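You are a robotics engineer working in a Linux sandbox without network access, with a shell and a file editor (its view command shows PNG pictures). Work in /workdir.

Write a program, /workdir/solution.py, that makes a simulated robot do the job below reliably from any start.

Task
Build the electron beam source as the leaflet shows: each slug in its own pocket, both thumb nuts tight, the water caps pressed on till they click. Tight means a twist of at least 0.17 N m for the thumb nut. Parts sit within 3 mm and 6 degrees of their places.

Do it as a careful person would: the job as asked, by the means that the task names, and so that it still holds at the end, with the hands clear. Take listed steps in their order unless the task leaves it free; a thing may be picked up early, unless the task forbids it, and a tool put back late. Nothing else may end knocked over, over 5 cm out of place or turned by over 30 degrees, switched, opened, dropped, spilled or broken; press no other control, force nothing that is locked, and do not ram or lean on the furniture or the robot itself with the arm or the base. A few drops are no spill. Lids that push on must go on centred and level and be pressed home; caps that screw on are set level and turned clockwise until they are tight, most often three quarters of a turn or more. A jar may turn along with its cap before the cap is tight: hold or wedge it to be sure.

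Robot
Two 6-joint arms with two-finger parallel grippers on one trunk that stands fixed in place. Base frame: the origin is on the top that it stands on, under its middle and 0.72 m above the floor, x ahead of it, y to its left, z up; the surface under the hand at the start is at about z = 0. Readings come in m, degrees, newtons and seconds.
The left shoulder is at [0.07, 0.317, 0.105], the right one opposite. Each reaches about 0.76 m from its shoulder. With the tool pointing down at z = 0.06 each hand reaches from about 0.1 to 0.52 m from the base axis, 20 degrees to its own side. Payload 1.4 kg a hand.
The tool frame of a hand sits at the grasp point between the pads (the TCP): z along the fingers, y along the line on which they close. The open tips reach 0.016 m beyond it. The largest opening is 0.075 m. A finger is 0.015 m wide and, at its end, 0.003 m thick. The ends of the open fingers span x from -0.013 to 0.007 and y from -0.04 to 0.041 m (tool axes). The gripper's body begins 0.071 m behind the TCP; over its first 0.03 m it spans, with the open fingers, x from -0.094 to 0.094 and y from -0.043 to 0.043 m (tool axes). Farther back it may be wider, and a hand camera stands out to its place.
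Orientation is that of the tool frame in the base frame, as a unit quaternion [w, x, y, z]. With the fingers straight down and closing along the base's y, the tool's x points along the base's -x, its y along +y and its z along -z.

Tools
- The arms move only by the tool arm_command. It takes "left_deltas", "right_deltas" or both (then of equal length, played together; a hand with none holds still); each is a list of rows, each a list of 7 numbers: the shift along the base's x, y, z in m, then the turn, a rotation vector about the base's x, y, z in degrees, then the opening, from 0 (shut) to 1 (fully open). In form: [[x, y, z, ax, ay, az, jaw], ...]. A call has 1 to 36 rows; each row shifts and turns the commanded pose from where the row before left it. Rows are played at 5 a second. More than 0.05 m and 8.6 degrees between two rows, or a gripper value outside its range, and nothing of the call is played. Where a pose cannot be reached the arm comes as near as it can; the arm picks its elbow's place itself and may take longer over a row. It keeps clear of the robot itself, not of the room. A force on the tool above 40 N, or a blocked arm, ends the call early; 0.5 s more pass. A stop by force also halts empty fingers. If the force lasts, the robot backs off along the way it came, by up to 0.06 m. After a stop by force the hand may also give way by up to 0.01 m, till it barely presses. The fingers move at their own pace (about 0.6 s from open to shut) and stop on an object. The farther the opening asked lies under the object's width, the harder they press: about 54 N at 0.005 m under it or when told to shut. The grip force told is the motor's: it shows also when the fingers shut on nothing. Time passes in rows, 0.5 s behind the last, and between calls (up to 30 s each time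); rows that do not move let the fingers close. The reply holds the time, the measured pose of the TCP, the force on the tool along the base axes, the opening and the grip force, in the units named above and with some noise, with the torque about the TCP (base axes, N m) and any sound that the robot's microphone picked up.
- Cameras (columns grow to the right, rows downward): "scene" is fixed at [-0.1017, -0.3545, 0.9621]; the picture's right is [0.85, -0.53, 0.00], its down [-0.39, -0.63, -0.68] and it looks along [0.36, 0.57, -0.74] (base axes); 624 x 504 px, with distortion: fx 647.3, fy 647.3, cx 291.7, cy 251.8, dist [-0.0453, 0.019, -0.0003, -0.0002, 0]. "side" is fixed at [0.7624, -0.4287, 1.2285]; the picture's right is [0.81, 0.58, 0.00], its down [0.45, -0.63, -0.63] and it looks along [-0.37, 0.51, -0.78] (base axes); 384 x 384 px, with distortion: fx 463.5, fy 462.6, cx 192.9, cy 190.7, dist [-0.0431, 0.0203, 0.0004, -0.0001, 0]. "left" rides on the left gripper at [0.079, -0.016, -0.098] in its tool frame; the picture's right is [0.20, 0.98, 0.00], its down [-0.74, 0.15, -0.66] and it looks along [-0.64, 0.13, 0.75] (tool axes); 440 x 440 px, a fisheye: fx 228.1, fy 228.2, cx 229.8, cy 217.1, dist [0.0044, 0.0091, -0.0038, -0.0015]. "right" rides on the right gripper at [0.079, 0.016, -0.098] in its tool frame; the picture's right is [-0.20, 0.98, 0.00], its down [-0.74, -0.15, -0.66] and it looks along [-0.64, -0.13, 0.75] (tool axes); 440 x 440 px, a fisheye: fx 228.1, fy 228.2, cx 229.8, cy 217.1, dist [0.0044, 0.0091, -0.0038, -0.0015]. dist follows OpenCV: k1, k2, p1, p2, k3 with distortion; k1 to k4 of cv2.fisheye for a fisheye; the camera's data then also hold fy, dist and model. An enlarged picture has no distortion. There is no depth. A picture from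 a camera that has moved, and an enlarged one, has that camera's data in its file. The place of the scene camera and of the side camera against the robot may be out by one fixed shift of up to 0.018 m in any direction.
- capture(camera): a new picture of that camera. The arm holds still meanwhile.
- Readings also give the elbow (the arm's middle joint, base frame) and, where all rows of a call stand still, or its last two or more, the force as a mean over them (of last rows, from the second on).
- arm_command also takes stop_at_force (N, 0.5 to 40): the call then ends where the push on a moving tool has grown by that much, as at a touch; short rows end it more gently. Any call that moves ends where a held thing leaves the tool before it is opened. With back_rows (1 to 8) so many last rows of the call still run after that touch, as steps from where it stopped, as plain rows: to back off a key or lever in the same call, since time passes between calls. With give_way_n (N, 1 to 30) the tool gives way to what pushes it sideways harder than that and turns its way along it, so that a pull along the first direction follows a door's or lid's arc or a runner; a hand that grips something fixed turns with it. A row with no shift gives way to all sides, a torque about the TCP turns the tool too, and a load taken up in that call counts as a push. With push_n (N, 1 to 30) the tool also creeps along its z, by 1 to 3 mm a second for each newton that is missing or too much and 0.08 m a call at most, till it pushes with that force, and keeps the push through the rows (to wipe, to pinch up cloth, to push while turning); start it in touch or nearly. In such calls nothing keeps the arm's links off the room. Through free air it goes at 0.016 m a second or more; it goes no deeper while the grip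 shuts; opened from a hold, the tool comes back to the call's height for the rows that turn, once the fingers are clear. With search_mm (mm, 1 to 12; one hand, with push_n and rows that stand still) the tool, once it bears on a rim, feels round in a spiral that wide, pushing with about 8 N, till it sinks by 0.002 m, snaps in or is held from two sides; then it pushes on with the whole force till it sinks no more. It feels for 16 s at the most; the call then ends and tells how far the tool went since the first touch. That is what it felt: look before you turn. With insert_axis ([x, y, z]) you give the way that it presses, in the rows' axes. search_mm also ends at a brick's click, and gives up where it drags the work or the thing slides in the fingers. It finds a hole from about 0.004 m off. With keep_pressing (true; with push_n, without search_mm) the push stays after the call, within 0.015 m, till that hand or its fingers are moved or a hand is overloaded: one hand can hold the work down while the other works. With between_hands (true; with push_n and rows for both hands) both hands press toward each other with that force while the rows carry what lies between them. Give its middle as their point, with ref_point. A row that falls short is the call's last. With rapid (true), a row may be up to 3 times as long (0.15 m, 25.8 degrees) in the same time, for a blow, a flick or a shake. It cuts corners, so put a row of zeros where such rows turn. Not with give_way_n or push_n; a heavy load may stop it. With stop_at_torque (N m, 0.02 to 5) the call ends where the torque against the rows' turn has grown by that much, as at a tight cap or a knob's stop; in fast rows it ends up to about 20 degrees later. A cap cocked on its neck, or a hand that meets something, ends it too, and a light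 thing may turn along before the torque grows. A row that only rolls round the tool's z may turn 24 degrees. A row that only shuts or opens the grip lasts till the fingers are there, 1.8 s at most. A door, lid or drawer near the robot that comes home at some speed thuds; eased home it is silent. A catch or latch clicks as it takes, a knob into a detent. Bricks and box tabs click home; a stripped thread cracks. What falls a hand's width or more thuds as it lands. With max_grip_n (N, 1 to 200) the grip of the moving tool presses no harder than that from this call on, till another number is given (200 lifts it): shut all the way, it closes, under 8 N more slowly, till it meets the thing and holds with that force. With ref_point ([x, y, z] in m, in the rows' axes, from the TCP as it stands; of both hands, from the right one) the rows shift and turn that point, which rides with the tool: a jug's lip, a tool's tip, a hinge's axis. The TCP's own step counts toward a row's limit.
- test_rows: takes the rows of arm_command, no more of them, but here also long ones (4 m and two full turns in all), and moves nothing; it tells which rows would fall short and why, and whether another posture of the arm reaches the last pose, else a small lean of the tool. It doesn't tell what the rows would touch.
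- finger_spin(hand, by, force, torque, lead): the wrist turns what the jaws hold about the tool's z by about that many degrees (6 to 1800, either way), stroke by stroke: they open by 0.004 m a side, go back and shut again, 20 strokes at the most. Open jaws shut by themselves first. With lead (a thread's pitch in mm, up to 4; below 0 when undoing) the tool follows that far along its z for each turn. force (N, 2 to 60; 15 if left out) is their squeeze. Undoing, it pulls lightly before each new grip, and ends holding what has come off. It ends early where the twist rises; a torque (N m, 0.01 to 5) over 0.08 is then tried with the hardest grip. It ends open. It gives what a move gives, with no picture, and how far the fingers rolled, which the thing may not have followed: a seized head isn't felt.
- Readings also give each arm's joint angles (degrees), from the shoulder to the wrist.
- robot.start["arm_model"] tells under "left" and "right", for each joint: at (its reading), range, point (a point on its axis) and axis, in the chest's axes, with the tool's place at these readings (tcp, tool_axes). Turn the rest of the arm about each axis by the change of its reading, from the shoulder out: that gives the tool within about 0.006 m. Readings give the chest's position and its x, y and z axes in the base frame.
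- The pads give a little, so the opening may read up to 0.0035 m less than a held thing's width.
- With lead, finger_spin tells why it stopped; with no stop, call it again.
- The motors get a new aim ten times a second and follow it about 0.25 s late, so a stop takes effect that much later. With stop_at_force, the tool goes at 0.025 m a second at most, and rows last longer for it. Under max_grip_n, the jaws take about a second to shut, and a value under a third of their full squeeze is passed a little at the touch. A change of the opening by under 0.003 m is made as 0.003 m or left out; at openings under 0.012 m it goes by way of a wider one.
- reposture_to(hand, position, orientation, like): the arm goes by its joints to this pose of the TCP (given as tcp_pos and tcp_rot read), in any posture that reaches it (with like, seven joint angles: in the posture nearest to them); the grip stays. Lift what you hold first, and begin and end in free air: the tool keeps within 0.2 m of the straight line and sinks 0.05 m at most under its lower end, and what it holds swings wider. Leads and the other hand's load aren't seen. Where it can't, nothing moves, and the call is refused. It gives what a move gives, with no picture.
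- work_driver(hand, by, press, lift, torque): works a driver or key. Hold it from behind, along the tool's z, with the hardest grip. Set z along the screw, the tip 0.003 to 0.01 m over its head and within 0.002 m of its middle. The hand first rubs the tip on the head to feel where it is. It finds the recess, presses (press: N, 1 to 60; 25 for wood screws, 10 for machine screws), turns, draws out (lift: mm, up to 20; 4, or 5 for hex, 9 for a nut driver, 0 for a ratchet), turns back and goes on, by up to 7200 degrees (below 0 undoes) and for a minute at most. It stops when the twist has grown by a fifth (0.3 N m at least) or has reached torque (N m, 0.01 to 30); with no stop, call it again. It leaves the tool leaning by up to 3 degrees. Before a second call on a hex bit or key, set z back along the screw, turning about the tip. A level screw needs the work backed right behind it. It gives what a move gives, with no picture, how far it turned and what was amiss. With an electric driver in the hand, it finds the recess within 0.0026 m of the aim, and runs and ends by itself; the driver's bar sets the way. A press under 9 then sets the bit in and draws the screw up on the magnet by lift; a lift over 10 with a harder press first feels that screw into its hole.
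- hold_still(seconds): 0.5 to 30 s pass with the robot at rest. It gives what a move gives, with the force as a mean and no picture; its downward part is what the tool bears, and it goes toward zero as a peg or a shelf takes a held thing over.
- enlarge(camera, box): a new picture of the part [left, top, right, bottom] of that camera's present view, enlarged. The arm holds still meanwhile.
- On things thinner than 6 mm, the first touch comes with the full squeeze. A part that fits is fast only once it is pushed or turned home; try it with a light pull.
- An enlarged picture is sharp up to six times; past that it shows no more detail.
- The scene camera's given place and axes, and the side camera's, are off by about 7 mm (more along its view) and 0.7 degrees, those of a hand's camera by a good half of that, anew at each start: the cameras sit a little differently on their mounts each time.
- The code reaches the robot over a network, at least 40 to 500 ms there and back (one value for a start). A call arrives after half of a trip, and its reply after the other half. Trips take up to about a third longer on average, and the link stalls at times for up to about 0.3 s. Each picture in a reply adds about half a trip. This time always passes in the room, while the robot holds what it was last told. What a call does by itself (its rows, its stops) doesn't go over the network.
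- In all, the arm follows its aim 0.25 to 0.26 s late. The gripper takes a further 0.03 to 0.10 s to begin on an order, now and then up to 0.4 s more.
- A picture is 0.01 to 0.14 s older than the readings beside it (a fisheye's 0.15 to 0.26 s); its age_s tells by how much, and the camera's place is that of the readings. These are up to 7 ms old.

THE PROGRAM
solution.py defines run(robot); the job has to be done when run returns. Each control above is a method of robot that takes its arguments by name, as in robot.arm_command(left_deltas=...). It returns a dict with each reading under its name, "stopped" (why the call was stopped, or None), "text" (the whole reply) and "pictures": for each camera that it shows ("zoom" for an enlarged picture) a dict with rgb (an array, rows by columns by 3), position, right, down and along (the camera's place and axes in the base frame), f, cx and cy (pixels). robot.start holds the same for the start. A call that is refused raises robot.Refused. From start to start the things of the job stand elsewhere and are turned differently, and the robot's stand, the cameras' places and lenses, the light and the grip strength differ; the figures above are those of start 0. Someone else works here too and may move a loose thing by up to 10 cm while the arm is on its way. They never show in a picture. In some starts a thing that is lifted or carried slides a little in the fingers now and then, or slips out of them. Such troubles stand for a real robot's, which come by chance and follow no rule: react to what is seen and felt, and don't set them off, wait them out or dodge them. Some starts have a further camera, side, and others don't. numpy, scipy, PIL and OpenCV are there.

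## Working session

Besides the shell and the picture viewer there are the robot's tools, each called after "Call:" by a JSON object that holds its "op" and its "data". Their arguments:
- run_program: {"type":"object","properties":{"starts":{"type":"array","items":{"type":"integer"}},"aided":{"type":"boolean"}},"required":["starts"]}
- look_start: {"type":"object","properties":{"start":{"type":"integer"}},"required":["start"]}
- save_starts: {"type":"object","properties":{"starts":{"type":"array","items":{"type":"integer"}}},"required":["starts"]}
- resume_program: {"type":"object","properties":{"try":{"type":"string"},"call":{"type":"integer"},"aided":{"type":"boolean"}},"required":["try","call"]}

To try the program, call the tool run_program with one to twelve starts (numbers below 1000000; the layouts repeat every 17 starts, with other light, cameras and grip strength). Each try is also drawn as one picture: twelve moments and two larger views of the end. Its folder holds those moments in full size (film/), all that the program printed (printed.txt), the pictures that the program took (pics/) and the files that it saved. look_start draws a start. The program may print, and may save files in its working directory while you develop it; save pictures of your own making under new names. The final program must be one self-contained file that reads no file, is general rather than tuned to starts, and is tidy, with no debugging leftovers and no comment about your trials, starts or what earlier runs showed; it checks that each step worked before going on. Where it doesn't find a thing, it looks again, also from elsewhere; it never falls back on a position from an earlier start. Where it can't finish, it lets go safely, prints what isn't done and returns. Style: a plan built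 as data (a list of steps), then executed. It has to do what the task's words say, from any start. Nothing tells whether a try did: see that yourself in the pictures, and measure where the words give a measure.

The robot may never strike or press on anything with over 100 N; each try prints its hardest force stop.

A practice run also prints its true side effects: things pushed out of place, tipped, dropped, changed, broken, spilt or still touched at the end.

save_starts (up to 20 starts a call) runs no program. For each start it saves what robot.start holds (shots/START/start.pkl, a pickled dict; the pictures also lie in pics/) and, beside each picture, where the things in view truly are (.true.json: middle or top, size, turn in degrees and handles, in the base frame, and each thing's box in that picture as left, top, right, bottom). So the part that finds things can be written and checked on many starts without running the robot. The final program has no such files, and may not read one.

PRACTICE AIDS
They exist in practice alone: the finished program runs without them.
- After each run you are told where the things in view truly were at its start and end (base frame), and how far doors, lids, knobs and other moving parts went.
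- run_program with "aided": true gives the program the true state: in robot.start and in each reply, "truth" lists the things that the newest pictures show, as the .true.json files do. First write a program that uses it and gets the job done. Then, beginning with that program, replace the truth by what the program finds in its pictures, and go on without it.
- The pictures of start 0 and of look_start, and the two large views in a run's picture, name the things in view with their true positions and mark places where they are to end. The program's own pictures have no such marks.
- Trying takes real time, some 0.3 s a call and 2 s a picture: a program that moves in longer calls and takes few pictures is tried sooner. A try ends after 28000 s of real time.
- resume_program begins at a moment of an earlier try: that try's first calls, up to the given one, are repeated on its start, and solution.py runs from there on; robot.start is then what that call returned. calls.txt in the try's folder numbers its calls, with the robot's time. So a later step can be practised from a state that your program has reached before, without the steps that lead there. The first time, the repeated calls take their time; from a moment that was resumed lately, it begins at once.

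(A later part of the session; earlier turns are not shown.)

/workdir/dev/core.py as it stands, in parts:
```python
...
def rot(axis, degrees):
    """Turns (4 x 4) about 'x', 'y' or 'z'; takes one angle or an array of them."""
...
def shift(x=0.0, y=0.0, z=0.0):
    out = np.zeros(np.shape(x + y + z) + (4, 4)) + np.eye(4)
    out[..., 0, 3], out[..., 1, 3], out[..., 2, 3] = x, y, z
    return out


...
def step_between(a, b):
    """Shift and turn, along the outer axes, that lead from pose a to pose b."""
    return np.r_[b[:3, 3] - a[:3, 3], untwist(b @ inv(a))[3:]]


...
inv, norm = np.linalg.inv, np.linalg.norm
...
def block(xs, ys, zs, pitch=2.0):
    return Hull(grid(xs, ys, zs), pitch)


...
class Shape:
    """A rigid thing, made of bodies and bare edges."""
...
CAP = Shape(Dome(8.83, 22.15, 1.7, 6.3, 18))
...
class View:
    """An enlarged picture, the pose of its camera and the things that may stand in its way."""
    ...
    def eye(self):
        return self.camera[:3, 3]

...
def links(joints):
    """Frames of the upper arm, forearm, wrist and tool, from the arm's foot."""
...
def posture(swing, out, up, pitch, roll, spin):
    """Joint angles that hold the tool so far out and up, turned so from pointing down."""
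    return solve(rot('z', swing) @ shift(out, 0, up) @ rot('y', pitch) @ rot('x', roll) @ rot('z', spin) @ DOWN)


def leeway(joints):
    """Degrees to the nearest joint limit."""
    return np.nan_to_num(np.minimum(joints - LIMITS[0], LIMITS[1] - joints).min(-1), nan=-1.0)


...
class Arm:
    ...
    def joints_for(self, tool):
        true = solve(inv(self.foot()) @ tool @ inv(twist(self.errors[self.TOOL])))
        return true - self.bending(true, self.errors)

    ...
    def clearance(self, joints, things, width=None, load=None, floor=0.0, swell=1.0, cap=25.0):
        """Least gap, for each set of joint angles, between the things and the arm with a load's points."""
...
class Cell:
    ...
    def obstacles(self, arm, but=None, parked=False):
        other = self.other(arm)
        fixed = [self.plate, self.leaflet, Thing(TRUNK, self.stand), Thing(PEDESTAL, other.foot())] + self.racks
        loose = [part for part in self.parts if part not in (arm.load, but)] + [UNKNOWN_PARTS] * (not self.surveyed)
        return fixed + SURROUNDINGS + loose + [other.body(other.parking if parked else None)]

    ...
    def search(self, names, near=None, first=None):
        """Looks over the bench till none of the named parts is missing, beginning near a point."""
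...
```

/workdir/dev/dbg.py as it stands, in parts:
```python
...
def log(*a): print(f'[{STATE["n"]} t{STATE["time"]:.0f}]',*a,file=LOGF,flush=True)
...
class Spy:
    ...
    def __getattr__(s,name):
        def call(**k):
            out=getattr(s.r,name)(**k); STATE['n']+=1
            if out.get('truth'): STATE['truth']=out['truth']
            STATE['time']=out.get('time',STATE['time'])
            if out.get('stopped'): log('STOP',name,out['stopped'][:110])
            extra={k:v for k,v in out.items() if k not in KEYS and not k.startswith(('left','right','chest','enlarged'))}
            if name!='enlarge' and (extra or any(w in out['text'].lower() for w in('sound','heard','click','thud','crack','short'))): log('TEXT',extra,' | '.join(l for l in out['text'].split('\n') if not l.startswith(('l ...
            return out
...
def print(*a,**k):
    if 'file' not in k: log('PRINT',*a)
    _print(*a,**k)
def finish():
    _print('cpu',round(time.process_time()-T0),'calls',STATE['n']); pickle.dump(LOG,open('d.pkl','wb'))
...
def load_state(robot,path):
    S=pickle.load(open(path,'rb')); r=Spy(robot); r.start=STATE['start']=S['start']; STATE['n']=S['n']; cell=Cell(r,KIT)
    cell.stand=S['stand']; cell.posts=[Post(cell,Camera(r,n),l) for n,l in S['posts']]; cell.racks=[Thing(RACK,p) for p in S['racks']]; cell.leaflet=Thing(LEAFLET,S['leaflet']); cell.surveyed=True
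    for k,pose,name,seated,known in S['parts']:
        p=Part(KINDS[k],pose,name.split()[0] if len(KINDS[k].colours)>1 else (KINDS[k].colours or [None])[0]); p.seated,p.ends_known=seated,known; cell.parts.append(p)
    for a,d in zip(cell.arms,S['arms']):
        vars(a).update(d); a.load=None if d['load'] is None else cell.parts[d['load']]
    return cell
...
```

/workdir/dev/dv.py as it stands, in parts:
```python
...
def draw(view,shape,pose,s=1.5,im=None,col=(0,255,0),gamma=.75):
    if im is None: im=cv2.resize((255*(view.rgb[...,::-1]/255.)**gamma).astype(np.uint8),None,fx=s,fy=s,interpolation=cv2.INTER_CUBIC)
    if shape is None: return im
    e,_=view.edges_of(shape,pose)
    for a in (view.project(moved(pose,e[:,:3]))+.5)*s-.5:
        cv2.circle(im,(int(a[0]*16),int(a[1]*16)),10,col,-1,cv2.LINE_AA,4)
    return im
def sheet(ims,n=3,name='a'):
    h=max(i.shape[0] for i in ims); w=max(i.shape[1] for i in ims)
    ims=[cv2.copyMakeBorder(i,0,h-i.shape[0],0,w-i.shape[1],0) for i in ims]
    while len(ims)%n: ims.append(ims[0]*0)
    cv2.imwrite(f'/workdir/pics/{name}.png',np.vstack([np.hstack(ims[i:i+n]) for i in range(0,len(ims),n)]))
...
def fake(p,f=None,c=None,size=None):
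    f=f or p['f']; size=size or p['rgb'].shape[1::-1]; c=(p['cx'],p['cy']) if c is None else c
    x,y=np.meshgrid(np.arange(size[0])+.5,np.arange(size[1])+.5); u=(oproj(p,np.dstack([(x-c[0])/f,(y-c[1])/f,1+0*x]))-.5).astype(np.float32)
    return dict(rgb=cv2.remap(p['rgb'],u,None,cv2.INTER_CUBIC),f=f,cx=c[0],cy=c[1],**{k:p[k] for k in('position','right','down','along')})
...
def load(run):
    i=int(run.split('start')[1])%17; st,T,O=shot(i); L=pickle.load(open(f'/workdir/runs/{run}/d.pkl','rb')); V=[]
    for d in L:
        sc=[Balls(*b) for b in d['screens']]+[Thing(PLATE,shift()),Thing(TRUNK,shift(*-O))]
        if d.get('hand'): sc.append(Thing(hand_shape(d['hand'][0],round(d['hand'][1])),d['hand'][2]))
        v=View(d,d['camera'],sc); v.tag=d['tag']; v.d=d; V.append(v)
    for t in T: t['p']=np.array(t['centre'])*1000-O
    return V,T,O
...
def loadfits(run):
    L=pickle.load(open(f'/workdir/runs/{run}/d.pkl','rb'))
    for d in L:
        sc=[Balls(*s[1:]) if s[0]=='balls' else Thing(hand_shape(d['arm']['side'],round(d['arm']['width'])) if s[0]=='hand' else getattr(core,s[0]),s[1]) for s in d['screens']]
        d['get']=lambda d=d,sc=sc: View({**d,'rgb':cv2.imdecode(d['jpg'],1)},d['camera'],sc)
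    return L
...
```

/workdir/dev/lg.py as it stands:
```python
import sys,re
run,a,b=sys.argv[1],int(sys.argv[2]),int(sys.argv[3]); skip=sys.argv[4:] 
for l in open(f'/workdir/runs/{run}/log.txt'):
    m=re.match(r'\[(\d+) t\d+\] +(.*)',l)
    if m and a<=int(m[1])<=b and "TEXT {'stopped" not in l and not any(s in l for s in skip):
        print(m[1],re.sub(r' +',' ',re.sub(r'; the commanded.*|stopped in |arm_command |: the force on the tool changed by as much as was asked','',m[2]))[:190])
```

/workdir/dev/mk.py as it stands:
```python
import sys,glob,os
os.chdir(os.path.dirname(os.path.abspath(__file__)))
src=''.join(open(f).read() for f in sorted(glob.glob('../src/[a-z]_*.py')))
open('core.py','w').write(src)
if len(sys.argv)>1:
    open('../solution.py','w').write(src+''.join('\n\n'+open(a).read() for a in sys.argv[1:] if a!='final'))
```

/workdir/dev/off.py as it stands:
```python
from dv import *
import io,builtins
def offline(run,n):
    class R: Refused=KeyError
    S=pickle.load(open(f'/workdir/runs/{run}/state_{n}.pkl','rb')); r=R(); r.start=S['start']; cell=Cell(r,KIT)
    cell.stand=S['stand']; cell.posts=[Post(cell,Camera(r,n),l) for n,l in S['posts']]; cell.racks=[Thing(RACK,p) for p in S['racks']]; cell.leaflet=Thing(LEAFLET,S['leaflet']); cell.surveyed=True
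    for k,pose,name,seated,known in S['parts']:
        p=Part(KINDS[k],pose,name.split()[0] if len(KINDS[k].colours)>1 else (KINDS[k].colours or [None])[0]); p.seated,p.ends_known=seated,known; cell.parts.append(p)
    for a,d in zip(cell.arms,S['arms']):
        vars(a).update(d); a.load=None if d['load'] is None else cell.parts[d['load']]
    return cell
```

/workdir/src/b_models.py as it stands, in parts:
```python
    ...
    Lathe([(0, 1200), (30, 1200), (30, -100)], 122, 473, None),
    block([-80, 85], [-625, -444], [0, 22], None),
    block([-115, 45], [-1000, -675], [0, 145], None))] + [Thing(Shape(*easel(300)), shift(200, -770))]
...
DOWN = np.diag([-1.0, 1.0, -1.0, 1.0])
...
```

```bash
cd /workdir/dev; ls ../runs/022_start6/pics | tail -8; cat > t13.py <<'E'
from off import *
L=loadfits('022_start6'); ds=[d for d in L if d['shape']=='CAP' and d['pose'][1,3]<-400]
ims=[]
for d in ds[-3:]:
    v=d['get'](); im=draw(v,CAP,d['pose'],1.0); v.screens=[]; im=draw(v,Shape(block([-80, 85], [-625, -444], [0, 22])),shift(),1.0,im,(255,255,0)); ims.append(im); print(d['n'],d['who'],d['pose'][:3,3],v.eye)
cell=offline('022_start6',830); S=pickle.load(open('/workdir/runs/022_start6/state_830.pkl','rb'))
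for post in cell.posts:
    p=S['start']['pictures'][post.camera.name]; v=View(fake(p),post.lens); ims.append(draw(v,Shape(block([-80, 85], [-625, -444], [0, 22])),shift(),1.0,None,(255,255,0)))
sheet(ims,3)
E
python t13.py
```

```text
873_zoom.json
873_zoom.png
874_zoom.json
874_zoom.png
878_zoom.json
878_zoom.png
879_zoom.json
879_zoom.png
60 detect [ -68.3  -430.93    8.81] [ 568.68 -202.72  869.98]
820 confirm [ -68.61 -431.96    9.26] [-164.03 -498.14  128.15]
```

View /workdir/pics/a.png

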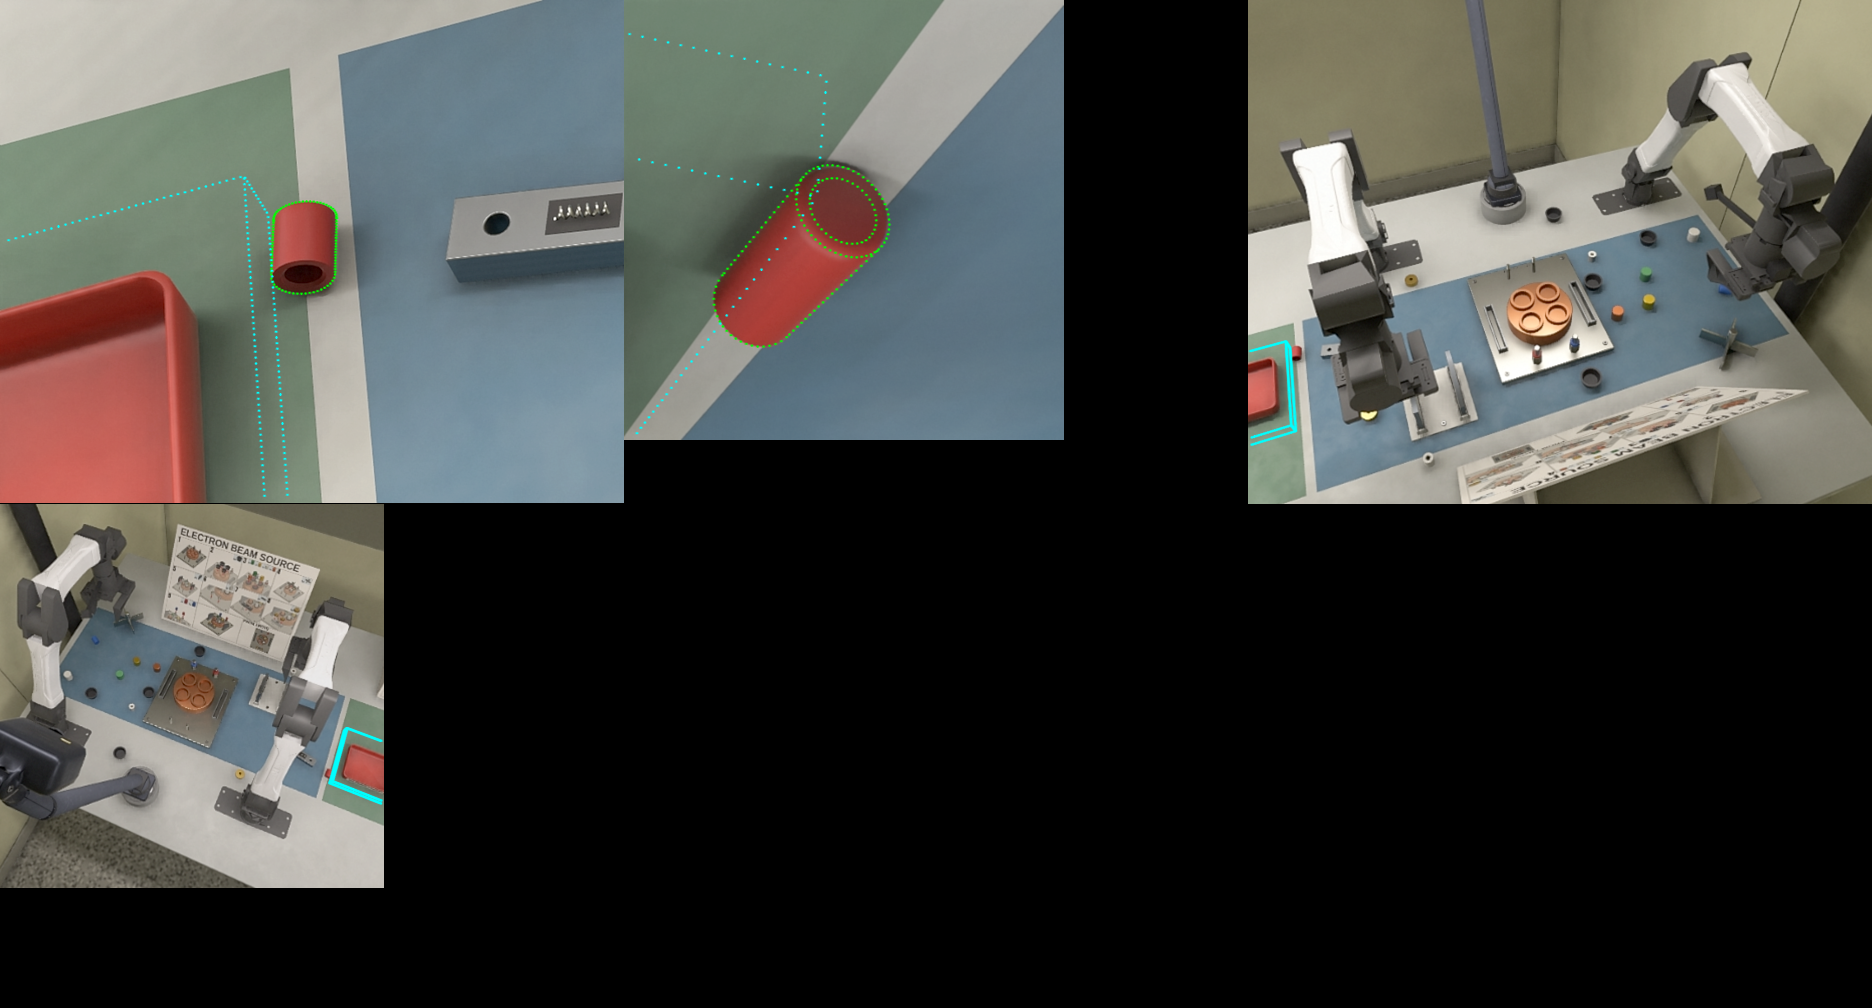

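```bash
cd /workdir/dev; cat > t14.py <<'E'
from off import *
import glob,re
for i in range(1,13):
    run=f'022_start{i}'; n=min(int(re.search(r'state_(\d+)',f)[1]) for f in glob.glob(f'/workdir/runs/{run}/state_*'))
    cell=offline(run,n); S=pickle.load(open(f'/workdir/runs/{run}/state_{n}.pkl','rb'))
    for post in cell.posts:
        p=S['start']['pictures'][post.camera.name]; v=View(fake(p),post.lens); h=cv2.cvtColor(v.rgb,cv2.COLOR_RGB2HSV)
        m=((h[...,0]<5)|(h[...,0]>174))&(h[...,1]>130)&(h[...,2]>50)
        k,lab,st,_=cv2.connectedComponentsWithStats(m.astype(np.uint8))
        for j in range(1,k):
            if st[j,4]>250:
                yy,xx=np.nonzero(lab==j); r=np.c_[(np.c_[xx,yy]-v.centre)/v.f,np.ones(len(xx))]@v.camera[:3,:3].T
                P=v.eye+r*((18-v.eye[2])/r[:,2:])
                if P[:,1].mean()<-400: print(i,post.camera.name,st[j,4],P[:,:2].min(0).round(),P[:,:2].max(0).round(),'eye',v.eye.round())
E
python t14.py
```

```text
2 scene 1837 [ -56. -538.] [  47. -461.] eye [482. -18. 962.]
4 scene 565 [ -58. -500.] [  44. -459.] eye [659.  47. 839.]
4 side 2159 [ -59. -595.] [  49. -469.] eye [-569. -722.  752.]
6 scene 1529 [ -57. -509.] [  50. -463.] eye [ 569. -203.  870.]
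6 side 1343 [ -55. -577.] [  46. -464.] eye [-467. -194. 1105.]
7 scene 462 [ -54. -481.] [  46. -464.] eye [ 625. -278.  789.]
8 scene 2809 [ -57. -570.] [  49. -463.] eye [ 504. -153.  869.]
8 side 1338 [ -53. -584.] [  46. -463.] eye [-379.  -57. 1068.]
9 scene 2545 [ -60. -597.] [  49. -461.] eye [-443. -189.  615.]
11 scene 1836 [ -56. -600.] [  47. -456.] eye [-318.   77.  605.]
11 side 1309 [ -55. -533.] [  47. -465.] eye [ 383. -323.  882.]
12 scene 2127 [ -59. -602.] [  55. -452.] eye [662. 293. 689.]
```

```bash
cd /workdir/dev; python lg.py 022_start11 225 354 " fit" STATE | cut -c1-230 | head -60; grep -m3 "near the robot" ../runs/022_start11/log.txt | cut -c1-600
```

```text
225 TEXT {'head pan, tilt': [3.2, 57.0]} head pan, tilt: [3.2, 57.0]
226 TEXT {'head pan, tilt': [3.2, 57.0]} head pan, tilt: [3.2, 57.0]
227 TEXT {'head pan, tilt': [3.2, 57.0]} head pan, tilt: [3.2, 57.0]
228 TEXT {'head pan, tilt': [3.2, 57.0]} head pan, tilt: [3.2, 57.0]
229 TEXT {'head pan, tilt': [3.2, 57.0]} head pan, tilt: [3.2, 57.0]
229 LOWER liner 0.6 4.1
230 TEXT {'head pan, tilt': [3.2, 57.0]} head pan, tilt: [3.2, 57.0]
231 TEXT {'head pan, tilt': [3.2, 57.0]} head pan, tilt: [3.2, 57.0]
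232 TEXT {'head pan, tilt': [3.2, 57.0]} head pan, tilt: [3.2, 57.0]
234 LOCATE liner True [-0.3 -0. 0.8 -0.1 -0.4 0. ]
234 LEG liner left cost 17 hold 0 from [ 39.1 357. 0. ] to [-10. 25. 43.1] j [ -6. 6. 121. 55. 1. -5.] [-69. 26. 85. 71. 1. -92.]
235 TEXT {'head pan, tilt': [3.2, 57.0]} head pan, tilt: [3.2, 57.0]
237 TEXT {'head pan, tilt': [3.2, 57.0]} head pan, tilt: [3.2, 57.0]
239 TEXT {'head pan, tilt': [3.2, 57.0]} head pan, tilt: [3.2, 57.0]
240 TEXT {'head pan, tilt': [3.2, 57.0]} head pan, tilt: [3.2, 57.0]
241 TEXT {'head pan, tilt': [3.2, 57.0]} head pan, tilt: [3.2, 57.0]
242 TEXT {'head pan, tilt': [3.2, 57.0]} head pan, tilt: [3.2, 57.0]
242 TAKE liner 35.4 54.3
243 TEXT {'head pan, tilt': [3.2, 57.0]} head pan, tilt: [3.2, 57.0]
246 TEXT {'head pan, tilt': [3.2, 57.0]} head pan, tilt: [3.2, 57.0]
247 TEXT {'head pan, tilt': [3.2, 57.0]} head pan, tilt: [3.2, 57.0]
248 TEXT {'head pan, tilt': [3.2, 57.0]} head pan, tilt: [3.2, 57.0]
249 TEXT {'head pan, tilt': [3.2, 57.0]} head pan, tilt: [3.2, 57.0]
250 TEXT {'head pan, tilt': [3.2, 57.0]} head pan, tilt: [3.2, 57.0]
251 TEXT {'head pan, tilt': [3.2, 57.0]} head pan, tilt: [3.2, 57.0]
254 TEXT {'head pan, tilt': [3.2, 57.0]} head pan, tilt: [3.2, 57.0]
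255 TEXT {'head pan, tilt': [3.2, 57.0]} head pan, tilt: [3.2, 57.0]
256 TEXT {'head pan, tilt': [3.2, 57.0]} head pan, tilt: [3.2, 57.0]
257 TEXT {'head pan, tilt': [3.2, 57.0]} head pan, tilt: [3.2, 57.0]
258 TEXT {'head pan, tilt': [3.2, 57.0]} head pan, tilt: [3.2, 57.0]
259 TEXT {'head pan, tilt': [3.2, 57.0]} head pan, tilt: [3.2, 57.0]
260 STOP row 6 (left hand)
260 TEXT {'head pan, tilt': [3.2, 57.0], 'row 6 (left hand)': "the force on the tool changed by as much as was asked
260 LOWER liner 0.7 -0.2
261 TEXT {'head pan, tilt': [3.2, 57.0]} head pan, tilt: [3.2, 57.0]
262 TEXT {'head pan, tilt': [3.2, 57.0]} head pan, tilt: [3.2, 57.0]
263 TEXT {'head pan, tilt': [3.2, 57.0]} head pan, tilt: [3.2, 57.0]
265 LOCATE liner True [ 0.5 -0.6 0.5 0.4 -0.1 2.7]
265 LEG green slug left cost 18 hold 10 from [144.4 357.1 0. ] to [40. 25. 47.] j [ -3. 17. 104. 50. 1. 5.] [-57. 33. 70. 68. 1. 1.]
266 TEXT {'head pan, tilt': [3.2, 57.0]} head pan, tilt: [3.2, 57.0]
268 TEXT {'head pan, tilt': [3.2, 57.0]} head pan, tilt: [3.2, 57.0]
270 TEXT {'head pan, tilt': [3.2, 57.0]} head pan, tilt: [3.2, 57.0]
271 TEXT {'head pan, tilt': [3.2, 57.0]} head pan, tilt: [3.2, 57.0]
272 TEXT {'head pan, tilt': [3.2, 57.0]} head pan, tilt: [3.2, 57.0]
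273 TEXT {'head pan, tilt': [3.2, 57.0]} head pan, tilt: [3.2, 57.0]
274 TEXT {'head pan, tilt': [3.2, 57.0]} head pan, tilt: [3.2, 57.0]
275 TEXT {'head pan, tilt': [3.2, 57.0]} head pan, tilt: [3.2, 57.0]
276 TEXT {'head pan, tilt': [3.2, 57.0]} head pan, tilt: [3.2, 57.0]
276 TAKE green slug 20.3 53.9
277 TEXT {'head pan, tilt': [3.2, 57.0]} head pan, tilt: [3.2, 57.0]
280 TEXT {'head pan, tilt': [3.2, 57.0]} head pan, tilt: [3.2, 57.0]
281 TEXT {'head pan, tilt': [3.2, 57.0]} head pan, tilt: [3.2, 57.0]
284 TEXT {'head pan, tilt': [3.2, 57.0]} head pan, tilt: [3.2, 57.0]
285 TEXT {'head pan, tilt': [3.2, 57.0]} head pan, tilt: [3.2, 57.0]
286 TEXT {'head pan, tilt': [3.2, 57.0]} head pan, tilt: [3.2, 57.0]
287 TEXT {'head pan, tilt': [3.2, 57.0]} head pan, tilt: [3.2, 57.0]
288 TEXT {'head pan, tilt': [3.2, 57.0]} head pan, tilt: [3.2, 57.0]
289 TEXT {'head pan, tilt': [3.2, 57.0]} head pan, tilt: [3.2, 57.0]
290 TEXT {'head pan, tilt': [3.2, 57.0]} head pan, tilt: [3.2, 57.0]
290 LOWER green slug -0.0 3.7
[296 t596] STOP arm_command stopped in row 27 (left hand): the arm was blocked (arm near the robot's body); the commanded pose is now the 
[296 t596] TEXT {'head pan, tilt': [3.2, 57.0], 'stops so far': 1, 'stopped in row 27 (left hand)': "the arm was blocked (arm near the robot's body); the commanded pose is now the measured one"} head pan, tilt: [3.2, 57.0] | stops so far: 1
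[296 t596] PRINT yellow slug: the left arm was stopped: stopped in row 27 (left hand): the arm was blocked (arm near the robot's body); the commanded pose is now the measured one
```

```bash
cd /workdir/dev; sed -i "s/not k.startswith(('left','right','chest','enlarged'))/not k.startswith(('left','right','chest','enlarged','head','stop'))/" dbg.py; python lg.py 022_start11 292 354 " fit" STATE TEXT | cut -c1-200 | head -40; python - <<'E'
from off import *
import glob,re
for n in sorted(int(re.search(r'state_(\d+)',f)[1]) for f in glob.glob('/workdir/runs/022_start11/state_*')):
    if n>290:
        c=offline('022_start11',n); a=c.arms[0]; r=inv(a.root)@a.reading; print(n,a.joints.round(),'tcp',r[:3,3].round(),'z',r[:3,2].round(2),round(a.width), a.reply['left_joint angles'], a.reply['left_contact_force'])
E
```

```text
295 LOCATE green slug True [ 0. -0.2 0.4 -0.1 0.1 0. ]
295 LEG yellow slug left cost 39 hold 20 from [-270. 341.9 0. ] to [ 40. -25. 47.] j [-120. -15. 147. 69. -8. 32.] [ -72. 32. 79. 64. 20. -105.]
296 STOP row 27 (left hand): the arm was blocked (arm near the robot's body)
296 PRINT yellow slug: the left arm was stopped: row 27 (left hand): the arm was blocked (arm near the robot's body)
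298 STOP row 2 (left hand): the arm was blocked (arm near the robot's body)
299 LEG yellow slug left cost 45 hold 20 from [-270. 341.9 0. ] to [ 40. -25. 47.] j [-120. -15. 147. 69. -8. 32.] [ -72. 32. 79. 64. 20. -104.]
304 PRINT yellow slug: the left hand is held up by something
307 LEG yellow slug left cost 50 hold 20 from [-270.3 339.4 0.1] to [ 40. -25. 47.] j [-125. -13. 145. 69. -6. 28.] [ -72. 32. 79. 64. 20. -105.]
312 PRINT yellow slug: the left hand is held up by something
314 LEG yellow slug left cost 56 hold 20 from [-269.9 339.2 0.2] to [ 40. -25. 47.] j [-125. -14. 145. 69. -6. 28.] [ -72. 32. 79. 64. 20. -105.]
319 PRINT yellow slug: the left hand is held up by something
321 LEG yellow slug left cost 62 hold 20 from [-270.1 339. 0.3] to [ 40. -25. 47.] j [-124. -14. 145. 69. -6. 29.] [ -72. 32. 79. 64. 20. -105.]
326 PRINT yellow slug: the left hand is held up by something
328 LEG yellow slug left cost 68 hold 20 from [-270.1 338.8 0.3] to [ 40. -25. 47.] j [-124. -14. 145. 69. -7. 29.] [ -72. 32. 79. 64. 20. -105.]
333 PRINT yellow slug: the left hand is held up by something
335 LEG yellow slug left cost 69 hold 20 from [-270. 338.9 0.4] to [ 40. -25. 47.] j [-132. -11. 143. 69. -5. 23.] [ -72. 32. 79. 64. 20. -105.]
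340 STOP row 1 (left hand): the arm was blocked (arm near the robot's body)
340 PRINT yellow slug: the left arm was stopped: row 1 (left hand): the arm was blocked (arm near the robot's body)
342 LEG yellow slug left cost 81 hold 20 from [-269.9 338.9 0.4] to [ 40. -25. 47.] j [-122. -15. 145. 69. -7. 30.] [ -72. 32. 79. 64. 20. -105.]
347 PRINT yellow slug: the left hand is held up by something
349 LEG yellow slug left cost 87 hold 20 from [-269.9 338.3 0.4] to [ 40. -25. 47.] j [-123. -14. 145. 69. -7. 29.] [ -72. 32. 79. 64. 20. -105.]
354 PRINT yellow slug: the left hand is held up by something
295 [-57.  34.  62.  75.   1.   1.] tcp [ 228. -343.  112.] z [ 0.09 -0.12 -0.99] 32 [56.6, 34.5, 0.0, 61.5, 75.5, 90.8, 1.2] [-1.1, 2.2, -0.9]
296 [-115.  -16.  131.   83.   -6.   30.] tcp [-74. -62.  96.] z [ 0.03  0.32 -0.95] 52 [115.0, -15.8, 0.0, 130.8, 82.6, 83.5, 30.1] [0.1, 0.7, -1.1]
304 [-115.  -16.  133.   82.   -6.   31.] tcp [-72. -57.  90.] z [ 0.03  0.33 -0.94] 44 [115.4, -16.4, 0.0, 132.8, 81.7, 83.5, 30.5] [-0.5, -1.8, 0.0]
312 [-116.  -17.  131.   83.   -6.   31.] tcp [-73. -57.  96.] z [ 0.03  0.32 -0.95] 44 [115.6, -16.6, 0.0, 131.5, 83.0, 83.5, 30.7] [-0.5, 0.6, 0.7]
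319 [-116.  -17.  132.   83.   -6.   31.] tcp [-72. -56.  96.] z [ 0.03  0.33 -0.94] 44 [115.7, -16.8, 0.0, 131.8, 83.1, 83.5, 30.7] [0.1, -0.5, 0.3]
326 [-116.  -17.  132.   83.   -6.   31.] tcp [-72. -54.  95.] z [ 0.04  0.33 -0.94] 44 [116.2, -16.9, 0.0, 131.9, 83.2, 83.5, 30.7] [-0.3, -0.7, -1.1]
333 [-116.  -17.  132.   83.   -7.   30.] tcp [-72. -54.  95.] z [ 0.03  0.33 -0.94] 44 [116.1, -16.8, 0.0, 132.1, 83.1, 83.5, 30.3] [-1.2, -0.8, 1.6]
340 [-116.  -17.  131.   84.   -7.   30.] tcp [-73. -55.  98.] z [ 0.04  0.33 -0.94] 44 [116.3, -16.8, 0.0, 131.3, 83.7, 83.5, 30.4] [1.0, 0.4, -0.5]
347 [-117.  -17.  131.   84.   -6.   30.] tcp [-73. -54.  98.] z [ 0.04  0.33 -0.94] 44 [116.6, -17.0, 0.0, 131.5, 83.7, 83.5, 30.4] [0.3, 0.7, 0.1]
354 [-117.  -17.  132.   84.   -6.   30.] tcp [-72. -52.  96.] z [ 0.04  0.33 -0.94] 44 [116.7, -17.0, 0.0, 131.9, 83.6, 83.5, 30.4] [-0.3, -0.7, 1.0]
```

```bash
cd /workdir/dev; python - <<'E'
import re
p='../src/b_models.py'; s=open(p).read()
s=s.replace("block([-80, 85], [-625, -444], [0, 22], None)","block([-66, 57], [-612, -456], [0, 22], None)")
open(p,'w').write(s)
E
cat > x9.py <<'E'
def run(robot):
    try:
        cell=load_state(robot,'/workdir/runs/022_start11/state_296.pkl'); arm=cell.arms[0]
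        part=[p for p in cell.parts if p.name=='yellow slug'][0]; part.pose=shift(-270,338.8,0)
        kind=part.kind; first=True; out=[]
        for pitch in (-45,-38,-30,-20,-10,0,10,20,30,38,45):
          for spin in range(0,360,15):
            height = kind.tips + 5 * np.cos(np.radians(pitch)) + 6 * abs(np.sin(np.radians(pitch)))
            tool=part.pose@shift(0,0,height)@rot('z',spin)@rot('y',pitch)@DOWN@shift(z=-11)
            j=arm.joints_for(tool)
            if not leeway(j)>0: continue
            gap=arm.clearance(j[None],cell.obstacles(arm,part,True),28,cap=25)[0]
            if gap<-12: continue
            js=np.linspace(arm.joints,j,12)[1:]; rd=[arm.reading]+list(arm.root@links(js)[3])
            rows=[[*map(float,s[:3]/1000),*map(float,s[3:]),0.4] for s in (step_between(a,b) for a,b in zip(rd,rd[1:]))]
            r=robot.test_rows(left_deltas=rows)
            if first: print(r); first=False
            log('T',pitch,spin,j.round(),round(gap,1),r['text'].replace('\n',' | ')[:400])
    finally: finish()
E
python mk.py dbg.py x9.py
```

```text
(no output)
```

Call:
{"op": "resume_program", "data": {"try": "022_start11", "call": 296}}

```text
start 11: the program ran to its end; ended at 606 s after 28 calls; force stops 0; side effects: none; picture: runs/023_start11/film.png
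truly, at the start (base frame, m): crucible liner middle [0.284, 0.281, 0.009], turned -154.0 degrees; copper slug middle [0.382, 0.052, 0.012], turned -124.0 degrees; crucible liner middle [0.268, 0.207, 0.009], turned -80.0 degrees; alumina slug middle [0.087, -0.053, 0.012], turned 33.0 degrees; crucible liner middle [0.259, 0.061, 0.009], turned 66.0 degrees; nitride slug middle [-0.025, 0.266, 0.012], turned -168.0 degrees; crucible liner middle [0.105, 0.009, 0.009], turned -178.0 degrees; chromia slug middle [0.389, 0.282, 0.012], turned -170.0 degrees; divider cross middle [0.368, 0.162, 0.026], turned 101.0 degrees; pole piece middle [0.355, -0.255, 0.038], turned -90.0 degrees; pole piece middle [0.355, -0.325, 0.038], turned 90.0 degrees; ceramic insulator middle [0.118, -0.4, 0.009], turned -134.0 degrees; ceramic insulator middle [0.411, -0.097, 0.009], turned 85.0 degrees; emitter block middle [0.053, -0.15, 0.007], turned -104.0 degrees; thumb nut middle [0.312, -0.392, 0.007], turned 47.0 degrees; thumb nut middle [0.182, -0.192, 0.007], turned -174.0 degrees
truly, at the end (base frame, m): crucible liner middle [0.235, -0.049, 0.052], turned 57.0 degrees; copper slug middle [0.382, 0.052, 0.012], turned -124.0 degrees; crucible liner middle [0.235, -0.099, 0.052], turned -127.0 degrees; alumina slug middle [0.087, -0.053, 0.012], turned 33.0 degrees; crucible liner middle [0.284, -0.05, 0.052], turned 159.0 degrees; nitride slug middle [-0.025, 0.266, 0.012], turned -168.0 degrees; crucible liner middle [0.285, -0.1, 0.052], turned 142.0 degrees; chromia slug middle [0.285, -0.05, 0.059], turned 135.0 degrees; divider cross middle [0.368, 0.162, 0.026], turned 101.0 degrees; pole piece middle [0.355, -0.255, 0.038], turned -90.0 degrees; pole piece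 middle [0.355, -0.325, 0.038], turned 90.0 degrees; ceramic insulator middle [0.118, -0.4, 0.009], turned -134.0 degrees; ceramic insulator middle [0.411, -0.097, 0.009], turned 85.0 degrees; emitter block middle [0.053, -0.15, 0.007], turned -104.0 degrees; thumb nut middle [0.312, -0.392, 0.007], turned 47.0 degrees; thumb nut middle [0.182, -0.192, 0.007], turned -174.0 degrees
{'stopped': None, 'text': "left hand would fall short: row 1, 2, 3, 4, 5, 6, 7, 8, 9, 10, 11 (row 1: the arm would meet the robot's body; short by 0.006 m and 3.0 degrees; no clear posture reaches the last pose from here)", 'left hand would fall short': "row 1, 2, 3, 4, 5, 6, 7, 8, 9, 10, 11 (row 1: the arm would meet the robot's body; short by 0.006 m and 3.0 degrees; no clear posture reaches the last pose from here)", 'pictures': {}}
cpu 1 calls 296
```

```bash
cd /workdir/dev; grep " T " ../runs/023_start11/log.txt | sed 's/left hand would fall short: //; s/the arm would meet the robot.s body/BODY/; s/\[296 t[0-9]*\]//' | tr -s ' ' | cut -c1-220
```

```text
 T 0 240 [-143. -34. 150. 66. 2. 28.] -6.8 row 1, 2, 3, 4, 5, 6, 7, 8, 9, 10, 11 (row 1: BODY; short by 0.006 m and 3.0 degrees; no clear posture reaches the last pose from here)
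 T 10 240 [-139. -21. 146. 67. -1. 23.] -9.3 row 1, 2, 3, 4, 5, 6, 7, 8, 9, 10, 11 (row 1: BODY; short by 0.004 m and 2.0 degrees; no clear posture reaches the last pose from here)
 T 10 255 [-132. -23. 148. 67. -3. 31.] 6.9 row 1, 2, 3, 4, 5, 6, 7, 8, 9, 10, 11 (row 1: BODY; short by 0.005 m and 1.0 degrees; no clear posture reaches the last pose from here)
 T 10 270 [-124. -27. 149. 68. -4. 39.] -6.6 row 1, 2, 3, 4, 5, 6, 7, 8, 9, 10, 11 (row 1: BODY; short by 0.006 m and 1.0 degrees; no clear posture reaches the last pose from here)
 T 20 240 [-136. -9. 142. 69. -3. 20.] -4.5 row 7, 8, 9, 10, 11 (row 7: BODY; short by 0.004 m and 2.0 degrees; no clear posture reaches the last pose from here)
 T 20 255 [-127. -11. 144. 69. -6. 26.] 8.9 row 2, 3, 4, 5, 6, 7, 8, 9, 10, 11 (row 2: BODY; short by 0.006 m and 2.0 degrees; no clear posture reaches the last pose from here)
 T 20 270 [-119. -15. 146. 69. -8. 32.] 14.4 row 1, 2, 3, 4, 5, 6, 7, 8, 9, 10, 11 (row 1: BODY; short by 0.004 m and 0.0 degrees; no clear posture reaches the last pose from here)
 T 20 285 [-110. -19. 149. 69. -9. 38.] 2.9 row 1, 2, 3, 4, 5, 6, 7, 8, 9, 10, 11 (row 1: BODY; short by 0.005 m and 1.0 degrees; no clear posture reaches the last pose from here)
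 T 20 300 [-101. -24. 152. 70. -11. 43.] -10.8 row 1, 2, 3, 4, 5, 6, 7, 8, 9, 10, 11 (row 1: BODY; short by 0.006 m and 2.0 degrees; no clear posture reaches the last pose from here)
 T 30 225 [-143. 4. 137. 72. -2. 12.] -11.4 every row is in reach
 T 30 240 [-134. 3. 138. 71. -5. 17.] -2.0 row 9, 10, 11 (row 9: BODY; short by 0.004 m and 2.0 degrees; no clear posture reaches the last pose from here)
 T 30 255 [-125. 0. 141. 71. -8. 22.] 7.4 row 6, 7, 8, 9, 10, 11 (row 6: BODY; short by 0.005 m and 2.0 degrees; no clear posture reaches the last pose from here)
 T 30 270 [-115. -3. 143. 70. -10. 27.] 14.5 row 3, 4, 5, 6, 7, 8, 9, 10, 11 (row 3: BODY; short by 0.005 m and 1.0 degrees; no clear posture reaches the last pose from here)
 T 30 285 [-105. -6. 147. 69. -12. 31.] 11.7 row 1, 2, 3, 4, 5, 6, 7, 8, 9, 10, 11 (row 1: BODY; short by 0.003 m and 1.0 degrees; no clear posture reaches the last pose from here)
 T 30 300 [-94. -11. 150. 70. -14. 35.] -2.5 row 1, 2, 3, 4, 5, 6, 7, 8, 9, 10, 11 (row 1: BODY; short by 0.006 m and 2.0 degrees; no clear posture reaches the last pose from here)
 T 38 225 [-143. 13. 133. 74. -3. 11.] -3.7 every row is in reach
 T 38 240 [-133. 12. 135. 73. -6. 15.] 2.6 row 10, 11 (row 10: BODY; short by 0.006 m and 3.0 degrees; no clear posture reaches the last pose from here; it does with the tool turned by [-9.0, -21.0, -19.0] degrees about 
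 T 38 255 [-123. 10. 138. 72. -9. 19.] 8.8 row 6, 7, 8, 9, 10, 11 (row 6: BODY; short by 0.005 m and 2.0 degrees; no clear posture reaches the last pose from here)
 T 38 270 [-113. 7. 141. 71. -12. 23.] 10.3 row 6, 7, 8, 9, 10, 11 (row 6: BODY; short by 0.006 m and 2.0 degrees; no clear posture reaches the last pose from here)
 T 38 285 [-102. 3. 144. 70. -14. 27.] 10.5 row 2, 3, 4, 5, 6, 7, 8, 9, 10, 11 (row 2: BODY; short by 0.003 m and 1.0 degrees; no clear posture reaches the last pose from here)
 T 38 300 [-91. -1. 148. 69. -16. 30.] 3.5 row 1, 2, 3, 4, 5, 6, 7, 8, 9, 10, 11 (row 1: BODY; short by 0.005 m and 2.0 degrees; no clear posture reaches the last pose from here)
 T 45 225 [-142. 20. 131. 77. -3. 10.] 1.7 every row is in reach
 T 45 240 [-132. 19. 132. 76. -7. 14.] 3.6 row 10, 11 (row 10: BODY; short by 0.005 m and 3.0 degrees; no clear posture reaches the last pose from here; it does with the tool turned by [-8.0, -19.0, -22.0] degrees about 
 T 45 255 [-122. 17. 135. 74. -10. 17.] 1.4 row 6, 7, 8, 9, 10, 11 (row 6: BODY; short by 0.004 m and 2.0 degrees; no clear posture reaches the last pose from here)
 T 45 270 [-111. 15. 138. 73. -13. 20.] -9.5 row 5, 6, 7, 8, 9, 10, 11 (row 5: BODY; short by 0.003 m and 1.0 degrees; no clear posture reaches the last pose from here)
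 T 45 285 [-100. 12. 142. 71. -16. 23.] -6.4 row 5, 6, 7, 8, 9, 10, 11 (row 5: BODY; short by 0.007 m and 3.0 degrees; no clear posture reaches the last pose from here)
 T 45 300 [-89. 8. 147. 70. -18. 26.] -3.4 row 1, 2, 3, 4, 5, 6, 7, 8, 9, 10, 11 (row 1: BODY; short by 0.004 m and 2.0 degrees; no clear posture reaches the last pose from here)
 T 45 315 [-76. 4. 151. 69. -19. 28.] -9.2 row 1, 2, 3, 4, 5, 6, 7, 8, 9, 10, 11 (row 1: BODY; short by 0.007 m and 4.0 degrees; no clear posture reaches the last pose from here)
```

```bash
cd /workdir/dev; cat > x9.py <<'E'
import re
def run(robot):
    try:
        cell=load_state(robot,'/workdir/runs/022_start11/state_295.pkl'); arm=cell.arms[0]; out=[]
        for r in (90,110,130,160,200,240,280,330):
          for up in (20,90,180):
            for pitch in (25,0,-25):
              for spin in (0,):
                j=posture(0,r,up,pitch,0,spin)
                if not leeway(j)>0: continue
                sw=np.linspace(-20,-144,32); js=np.tile(j,(32,1)); js[:,0]=sw
                js=np.vstack([np.linspace(arm.joints,js[0],5)[1:-1],js]); rd=[arm.reading]+list(arm.root@links(js)[3])
                rows=[[*map(float,s[:3]/1000),*map(float,s[3:]),0.4] for s in (step_between(a,b) for a,b in zip(rd,rd[1:]))]
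                t=robot.test_rows(left_deltas=rows)['text']
                bad=[int(v) for v in re.findall(r'\d+',t.split('(')[0])]
                log('T',r,up,pitch,j.round(),(js[bad[0]-1,0],js[bad[-1]-1,0],len(bad)) if bad else None,t[t.find('('):][:70] if bad else '')
                out.append((js,bad,t))
        pickle.dump(out,open('guard.pkl','wb'))
    finally: finish()
E
python mk.py dbg.py x9.py
```

```text
(no output)
```

Call:
{"op": "resume_program", "data": {"try": "022_start11", "call": 295}}

```text
start 11: the program ran to its end; ended at 606 s after 52 calls; force stops 0; side effects: none; picture: runs/024_start11/film.png
truly, at the start (base frame, m): crucible liner middle [0.284, 0.281, 0.009], turned -154.0 degrees; copper slug middle [0.382, 0.052, 0.012], turned -124.0 degrees; crucible liner middle [0.268, 0.207, 0.009], turned -80.0 degrees; alumina slug middle [0.087, -0.053, 0.012], turned 33.0 degrees; crucible liner middle [0.259, 0.061, 0.009], turned 66.0 degrees; nitride slug middle [-0.025, 0.266, 0.012], turned -168.0 degrees; crucible liner middle [0.105, 0.009, 0.009], turned -178.0 degrees; chromia slug middle [0.389, 0.282, 0.012], turned -170.0 degrees; divider cross middle [0.368, 0.162, 0.026], turned 101.0 degrees; pole piece middle [0.355, -0.255, 0.038], turned -90.0 degrees; pole piece middle [0.355, -0.325, 0.038], turned 90.0 degrees; ceramic insulator middle [0.118, -0.4, 0.009], turned -134.0 degrees; ceramic insulator middle [0.411, -0.097, 0.009], turned 85.0 degrees; emitter block middle [0.053, -0.15, 0.007], turned -104.0 degrees; thumb nut middle [0.312, -0.392, 0.007], turned 47.0 degrees; thumb nut middle [0.182, -0.192, 0.007], turned -174.0 degrees
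truly, at the end (base frame, m): crucible liner middle [0.235, -0.049, 0.052], turned 57.0 degrees; copper slug middle [0.382, 0.052, 0.012], turned -124.0 degrees; crucible liner middle [0.235, -0.099, 0.052], turned -127.0 degrees; alumina slug middle [0.087, -0.053, 0.012], turned 33.0 degrees; crucible liner middle [0.284, -0.05, 0.052], turned 159.0 degrees; nitride slug middle [-0.025, 0.266, 0.012], turned -168.0 degrees; crucible liner middle [0.285, -0.1, 0.052], turned 142.0 degrees; chromia slug middle [0.285, -0.05, 0.059], turned 135.0 degrees; divider cross middle [0.368, 0.162, 0.026], turned 101.0 degrees; pole piece middle [0.355, -0.255, 0.038], turned -90.0 degrees; pole piece middle [0.355, -0.325, 0.038], turned 90.0 degrees; ceramic insulator middle [0.118, -0.4, 0.009], turned -134.0 degrees; ceramic insulator middle [0.411, -0.097, 0.009], turned 85.0 degrees; emitter block middle [0.053, -0.15, 0.007], turned -104.0 degrees; thumb nut middle [0.312, -0.392, 0.007], turned 47.0 degrees; thumb nut middle [0.182, -0.192, 0.007], turned -174.0 degrees
cpu 0 calls 295
```

```bash
cd /workdir/dev; grep " T " ../runs/024_start11/log.txt | sed 's/the arm would meet the robot.s body/BODY/; s/\[29. t[0-9]*\]//; s/np.float64//g; s/; short.*//' | tr -s ' ' | cut -c1-150
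```

```text
 T 90 20 25 [ 0. 2. 138. 65. -0. 0.] ((-20.0), (-144.0), 32) (row 4: BODY
 T 90 20 0 [ 0. -29. 150. 59. -0. 0.] ((-20.0), (-144.0), 32) (row 4: BODY
 T 90 20 -25 [ 0. -66. 160. 61. -0. 0.] ((-29.128034544674236), (-144.0), 33) (row 3: BODY
 T 90 90 25 [ 0. -6. 128. 83. -0. 0.] ((-108.0), (-140.0), 9) (row 26: BODY
 T 90 90 0 [ 0. -32. 135. 76. -0. 0.] ((-20.0), (-144.0), 32) (row 4: BODY
 T 90 90 -25 [ 0. -60. 143. 72. -0. 0.] ((-20.0), (-144.0), 32) (row 4: BODY
 T 90 180 -25 [ 0. -50. 120. 85. -0. 0.] None 
 T 110 20 25 [ 0. 6. 134. 65. -0. 0.] ((-24.0), (-144.0), 31) (row 5: BODY
 T 110 20 0 [ 0. -23. 147. 56. -0. 0.] ((-20.0), (-144.0), 32) (row 4: BODY
 T 110 20 -25 [ 0. -58. 159. 54. -0. 0.] ((-20.0), (-144.0), 32) (row 4: BODY
 T 110 90 25 [ 0. -2. 124. 83. -0. 0.] ((-100.0), (-144.0), 12) (row 24: BODY
 T 110 90 0 [ 0. -27. 133. 74. -0. 0.] ((-20.0), (-144.0), 32) (row 4: BODY
 T 110 90 -25 [ 0. -54. 143. 67. -0. 0.] ((-20.0), (-144.0), 32) (row 4: BODY
 T 110 180 -25 [ 0. -46. 119. 82. -0. 0.] None 
 T 130 20 25 [ 0. 10. 129. 66. -0. 0.] ((-96.0), (-144.0), 13) (row 23: BODY
 T 130 20 0 [ 0. -17. 144. 54. -0. 0.] ((-20.0), (-144.0), 32) (row 4: BODY
 T 130 20 -25 [ 0. -50. 158. 47. -0. 0.] ((-20.0), (-144.0), 32) (row 4: BODY
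 T 130 90 25 [ 0. 3. 120. 83. -0. 0.] ((-100.0), (-144.0), 12) (row 24: BODY
 T 130 90 0 [ 0. -22. 130. 72. -0. 0.] None 
 T 130 90 -25 [ 0. -49. 142. 62. -0. 0.] ((-20.0), (-144.0), 32) (row 4: BODY
 T 130 180 -25 [ 0. -42. 119. 78. -0. 0.] None 
 T 160 20 25 [ 0. 16. 122. 68. -0. 0.] ((-88.0), (-144.0), 15) (row 21: BODY
 T 160 20 0 [ 0. -10. 138. 52. -0. 0.] ((-20.0), (-144.0), 32) (row 4: BODY
 T 160 20 -25 [ 0. -40. 155. 39. -0. 0.] ((-20.0), (-144.0), 32) (row 4: BODY
 T 160 90 25 [ 0. 9. 112. 84. -0. 0.] ((-100.0), (-144.0), 12) (row 24: BODY
 T 160 90 0 [ 0. -15. 125. 69. -0. 0.] None 
 T 160 90 -25 [ 0. -41. 140. 56. -0. 0.] ((-20.0), (-144.0), 32) (row 4: BODY
 T 160 180 -25 [ 0. -36. 117. 74. -0. 0.] None 
 T 200 20 25 [ 0. 23. 111. 71. -0. 0.] ((-84.0), (-144.0), 16) (row 20: BODY
 T 200 20 0 [ 0. -1. 130. 51. -0. 0.] ((-88.0), (-144.0), 15) (row 21: BODY
 T 200 20 -25 [ 0. -27. 150. 32. -0. 0.] ((-20.0), (-144.0), 32) (row 4: BODY
 T 200 90 25 [ 0. 17. 102. 86. -0. 0.] ((-92.0), (-144.0), 14) (row 22: BODY
 T 200 90 0 [ 0. -6. 118. 68. -0. 0.] ((-96.0), (-144.0), 13) (row 23: BODY
 T 200 90 -25 [ 0. -30. 136. 50. -0. 0.] None 
 T 200 180 -25 [ 0. -27. 113. 69. -0. 0.] None 
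 T 240 20 25 [ 0. 31. 99. 75. -0. 0.] ((-88.0), (-144.0), 15) (row 21: BODY
 T 240 20 0 [ 0. 8. 121. 51. -0. 0.] ((-88.0), (-144.0), 15) (row 21: BODY
 T 240 20 -25 [ 0. -16. 144. 27. -0. 0.] ((-92.0), (-144.0), 14) (row 22: BODY
 T 240 90 0 [ 0. 3. 109. 68. -0. 0.] ((-96.0), (-144.0), 13) (row 23: BODY
 T 240 90 -25 [ 0. -21. 130. 45. -0. 0.] ((-96.0), (-144.0), 13) (row 23: BODY
 T 240 180 -25 [ 0. -19. 109. 65. -0. 0.] ((-104.0), (-120.0), 5) (row 25: BODY
 T 280 20 25 [ 0. 39. 86. 80. -0. 0.] ((-88.0), (-144.0), 15) (row 21: BODY
 T 280 20 0 [ 0. 16. 111. 53. -0. 0.] ((-88.0), (-144.0), 15) (row 21: BODY
 T 280 20 -25 [ 0. -6. 136. 25. -0. 0.] ((-88.0), (-144.0), 15) (row 21: BODY
 T 280 90 0 [ 0. 12. 100. 69. -0. 0.] ((-92.0), (-144.0), 14) (row 22: BODY
 T 280 90 -25 [ 0. -11. 123. 43. -0. 0.] ((-92.0), (-144.0), 14) (row 22: BODY
 T 280 180 -25 [ 0. -11. 102. 63. -0. 0.] ((-104.0), (-144.0), 11) (row 25: BODY
 T 330 20 0 [ 0. 26. 97. 57. -0. 0.] ((-88.0), (-144.0), 15) (row 21: BODY
 T 330 20 -25 [ 0. 5. 125. 25. -0. 0.] ((-88.0), (-144.0), 15) (row 21: BODY
 T 330 90 0 [ 0. 23. 85. 72. -0. 0.] ((-96.0), (-144.0), 13) (row 23: BODY
 T 330 90 -25 [ 0. -0. 114. 42. -0. 0.] ((-96.0), (-144.0), 13) (row 23: BODY
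 T 330 180 -25 [ 0. 0. 93. 62. -0. 0.] ((-100.0), (-144.0), 12) (row 24: BODY
```

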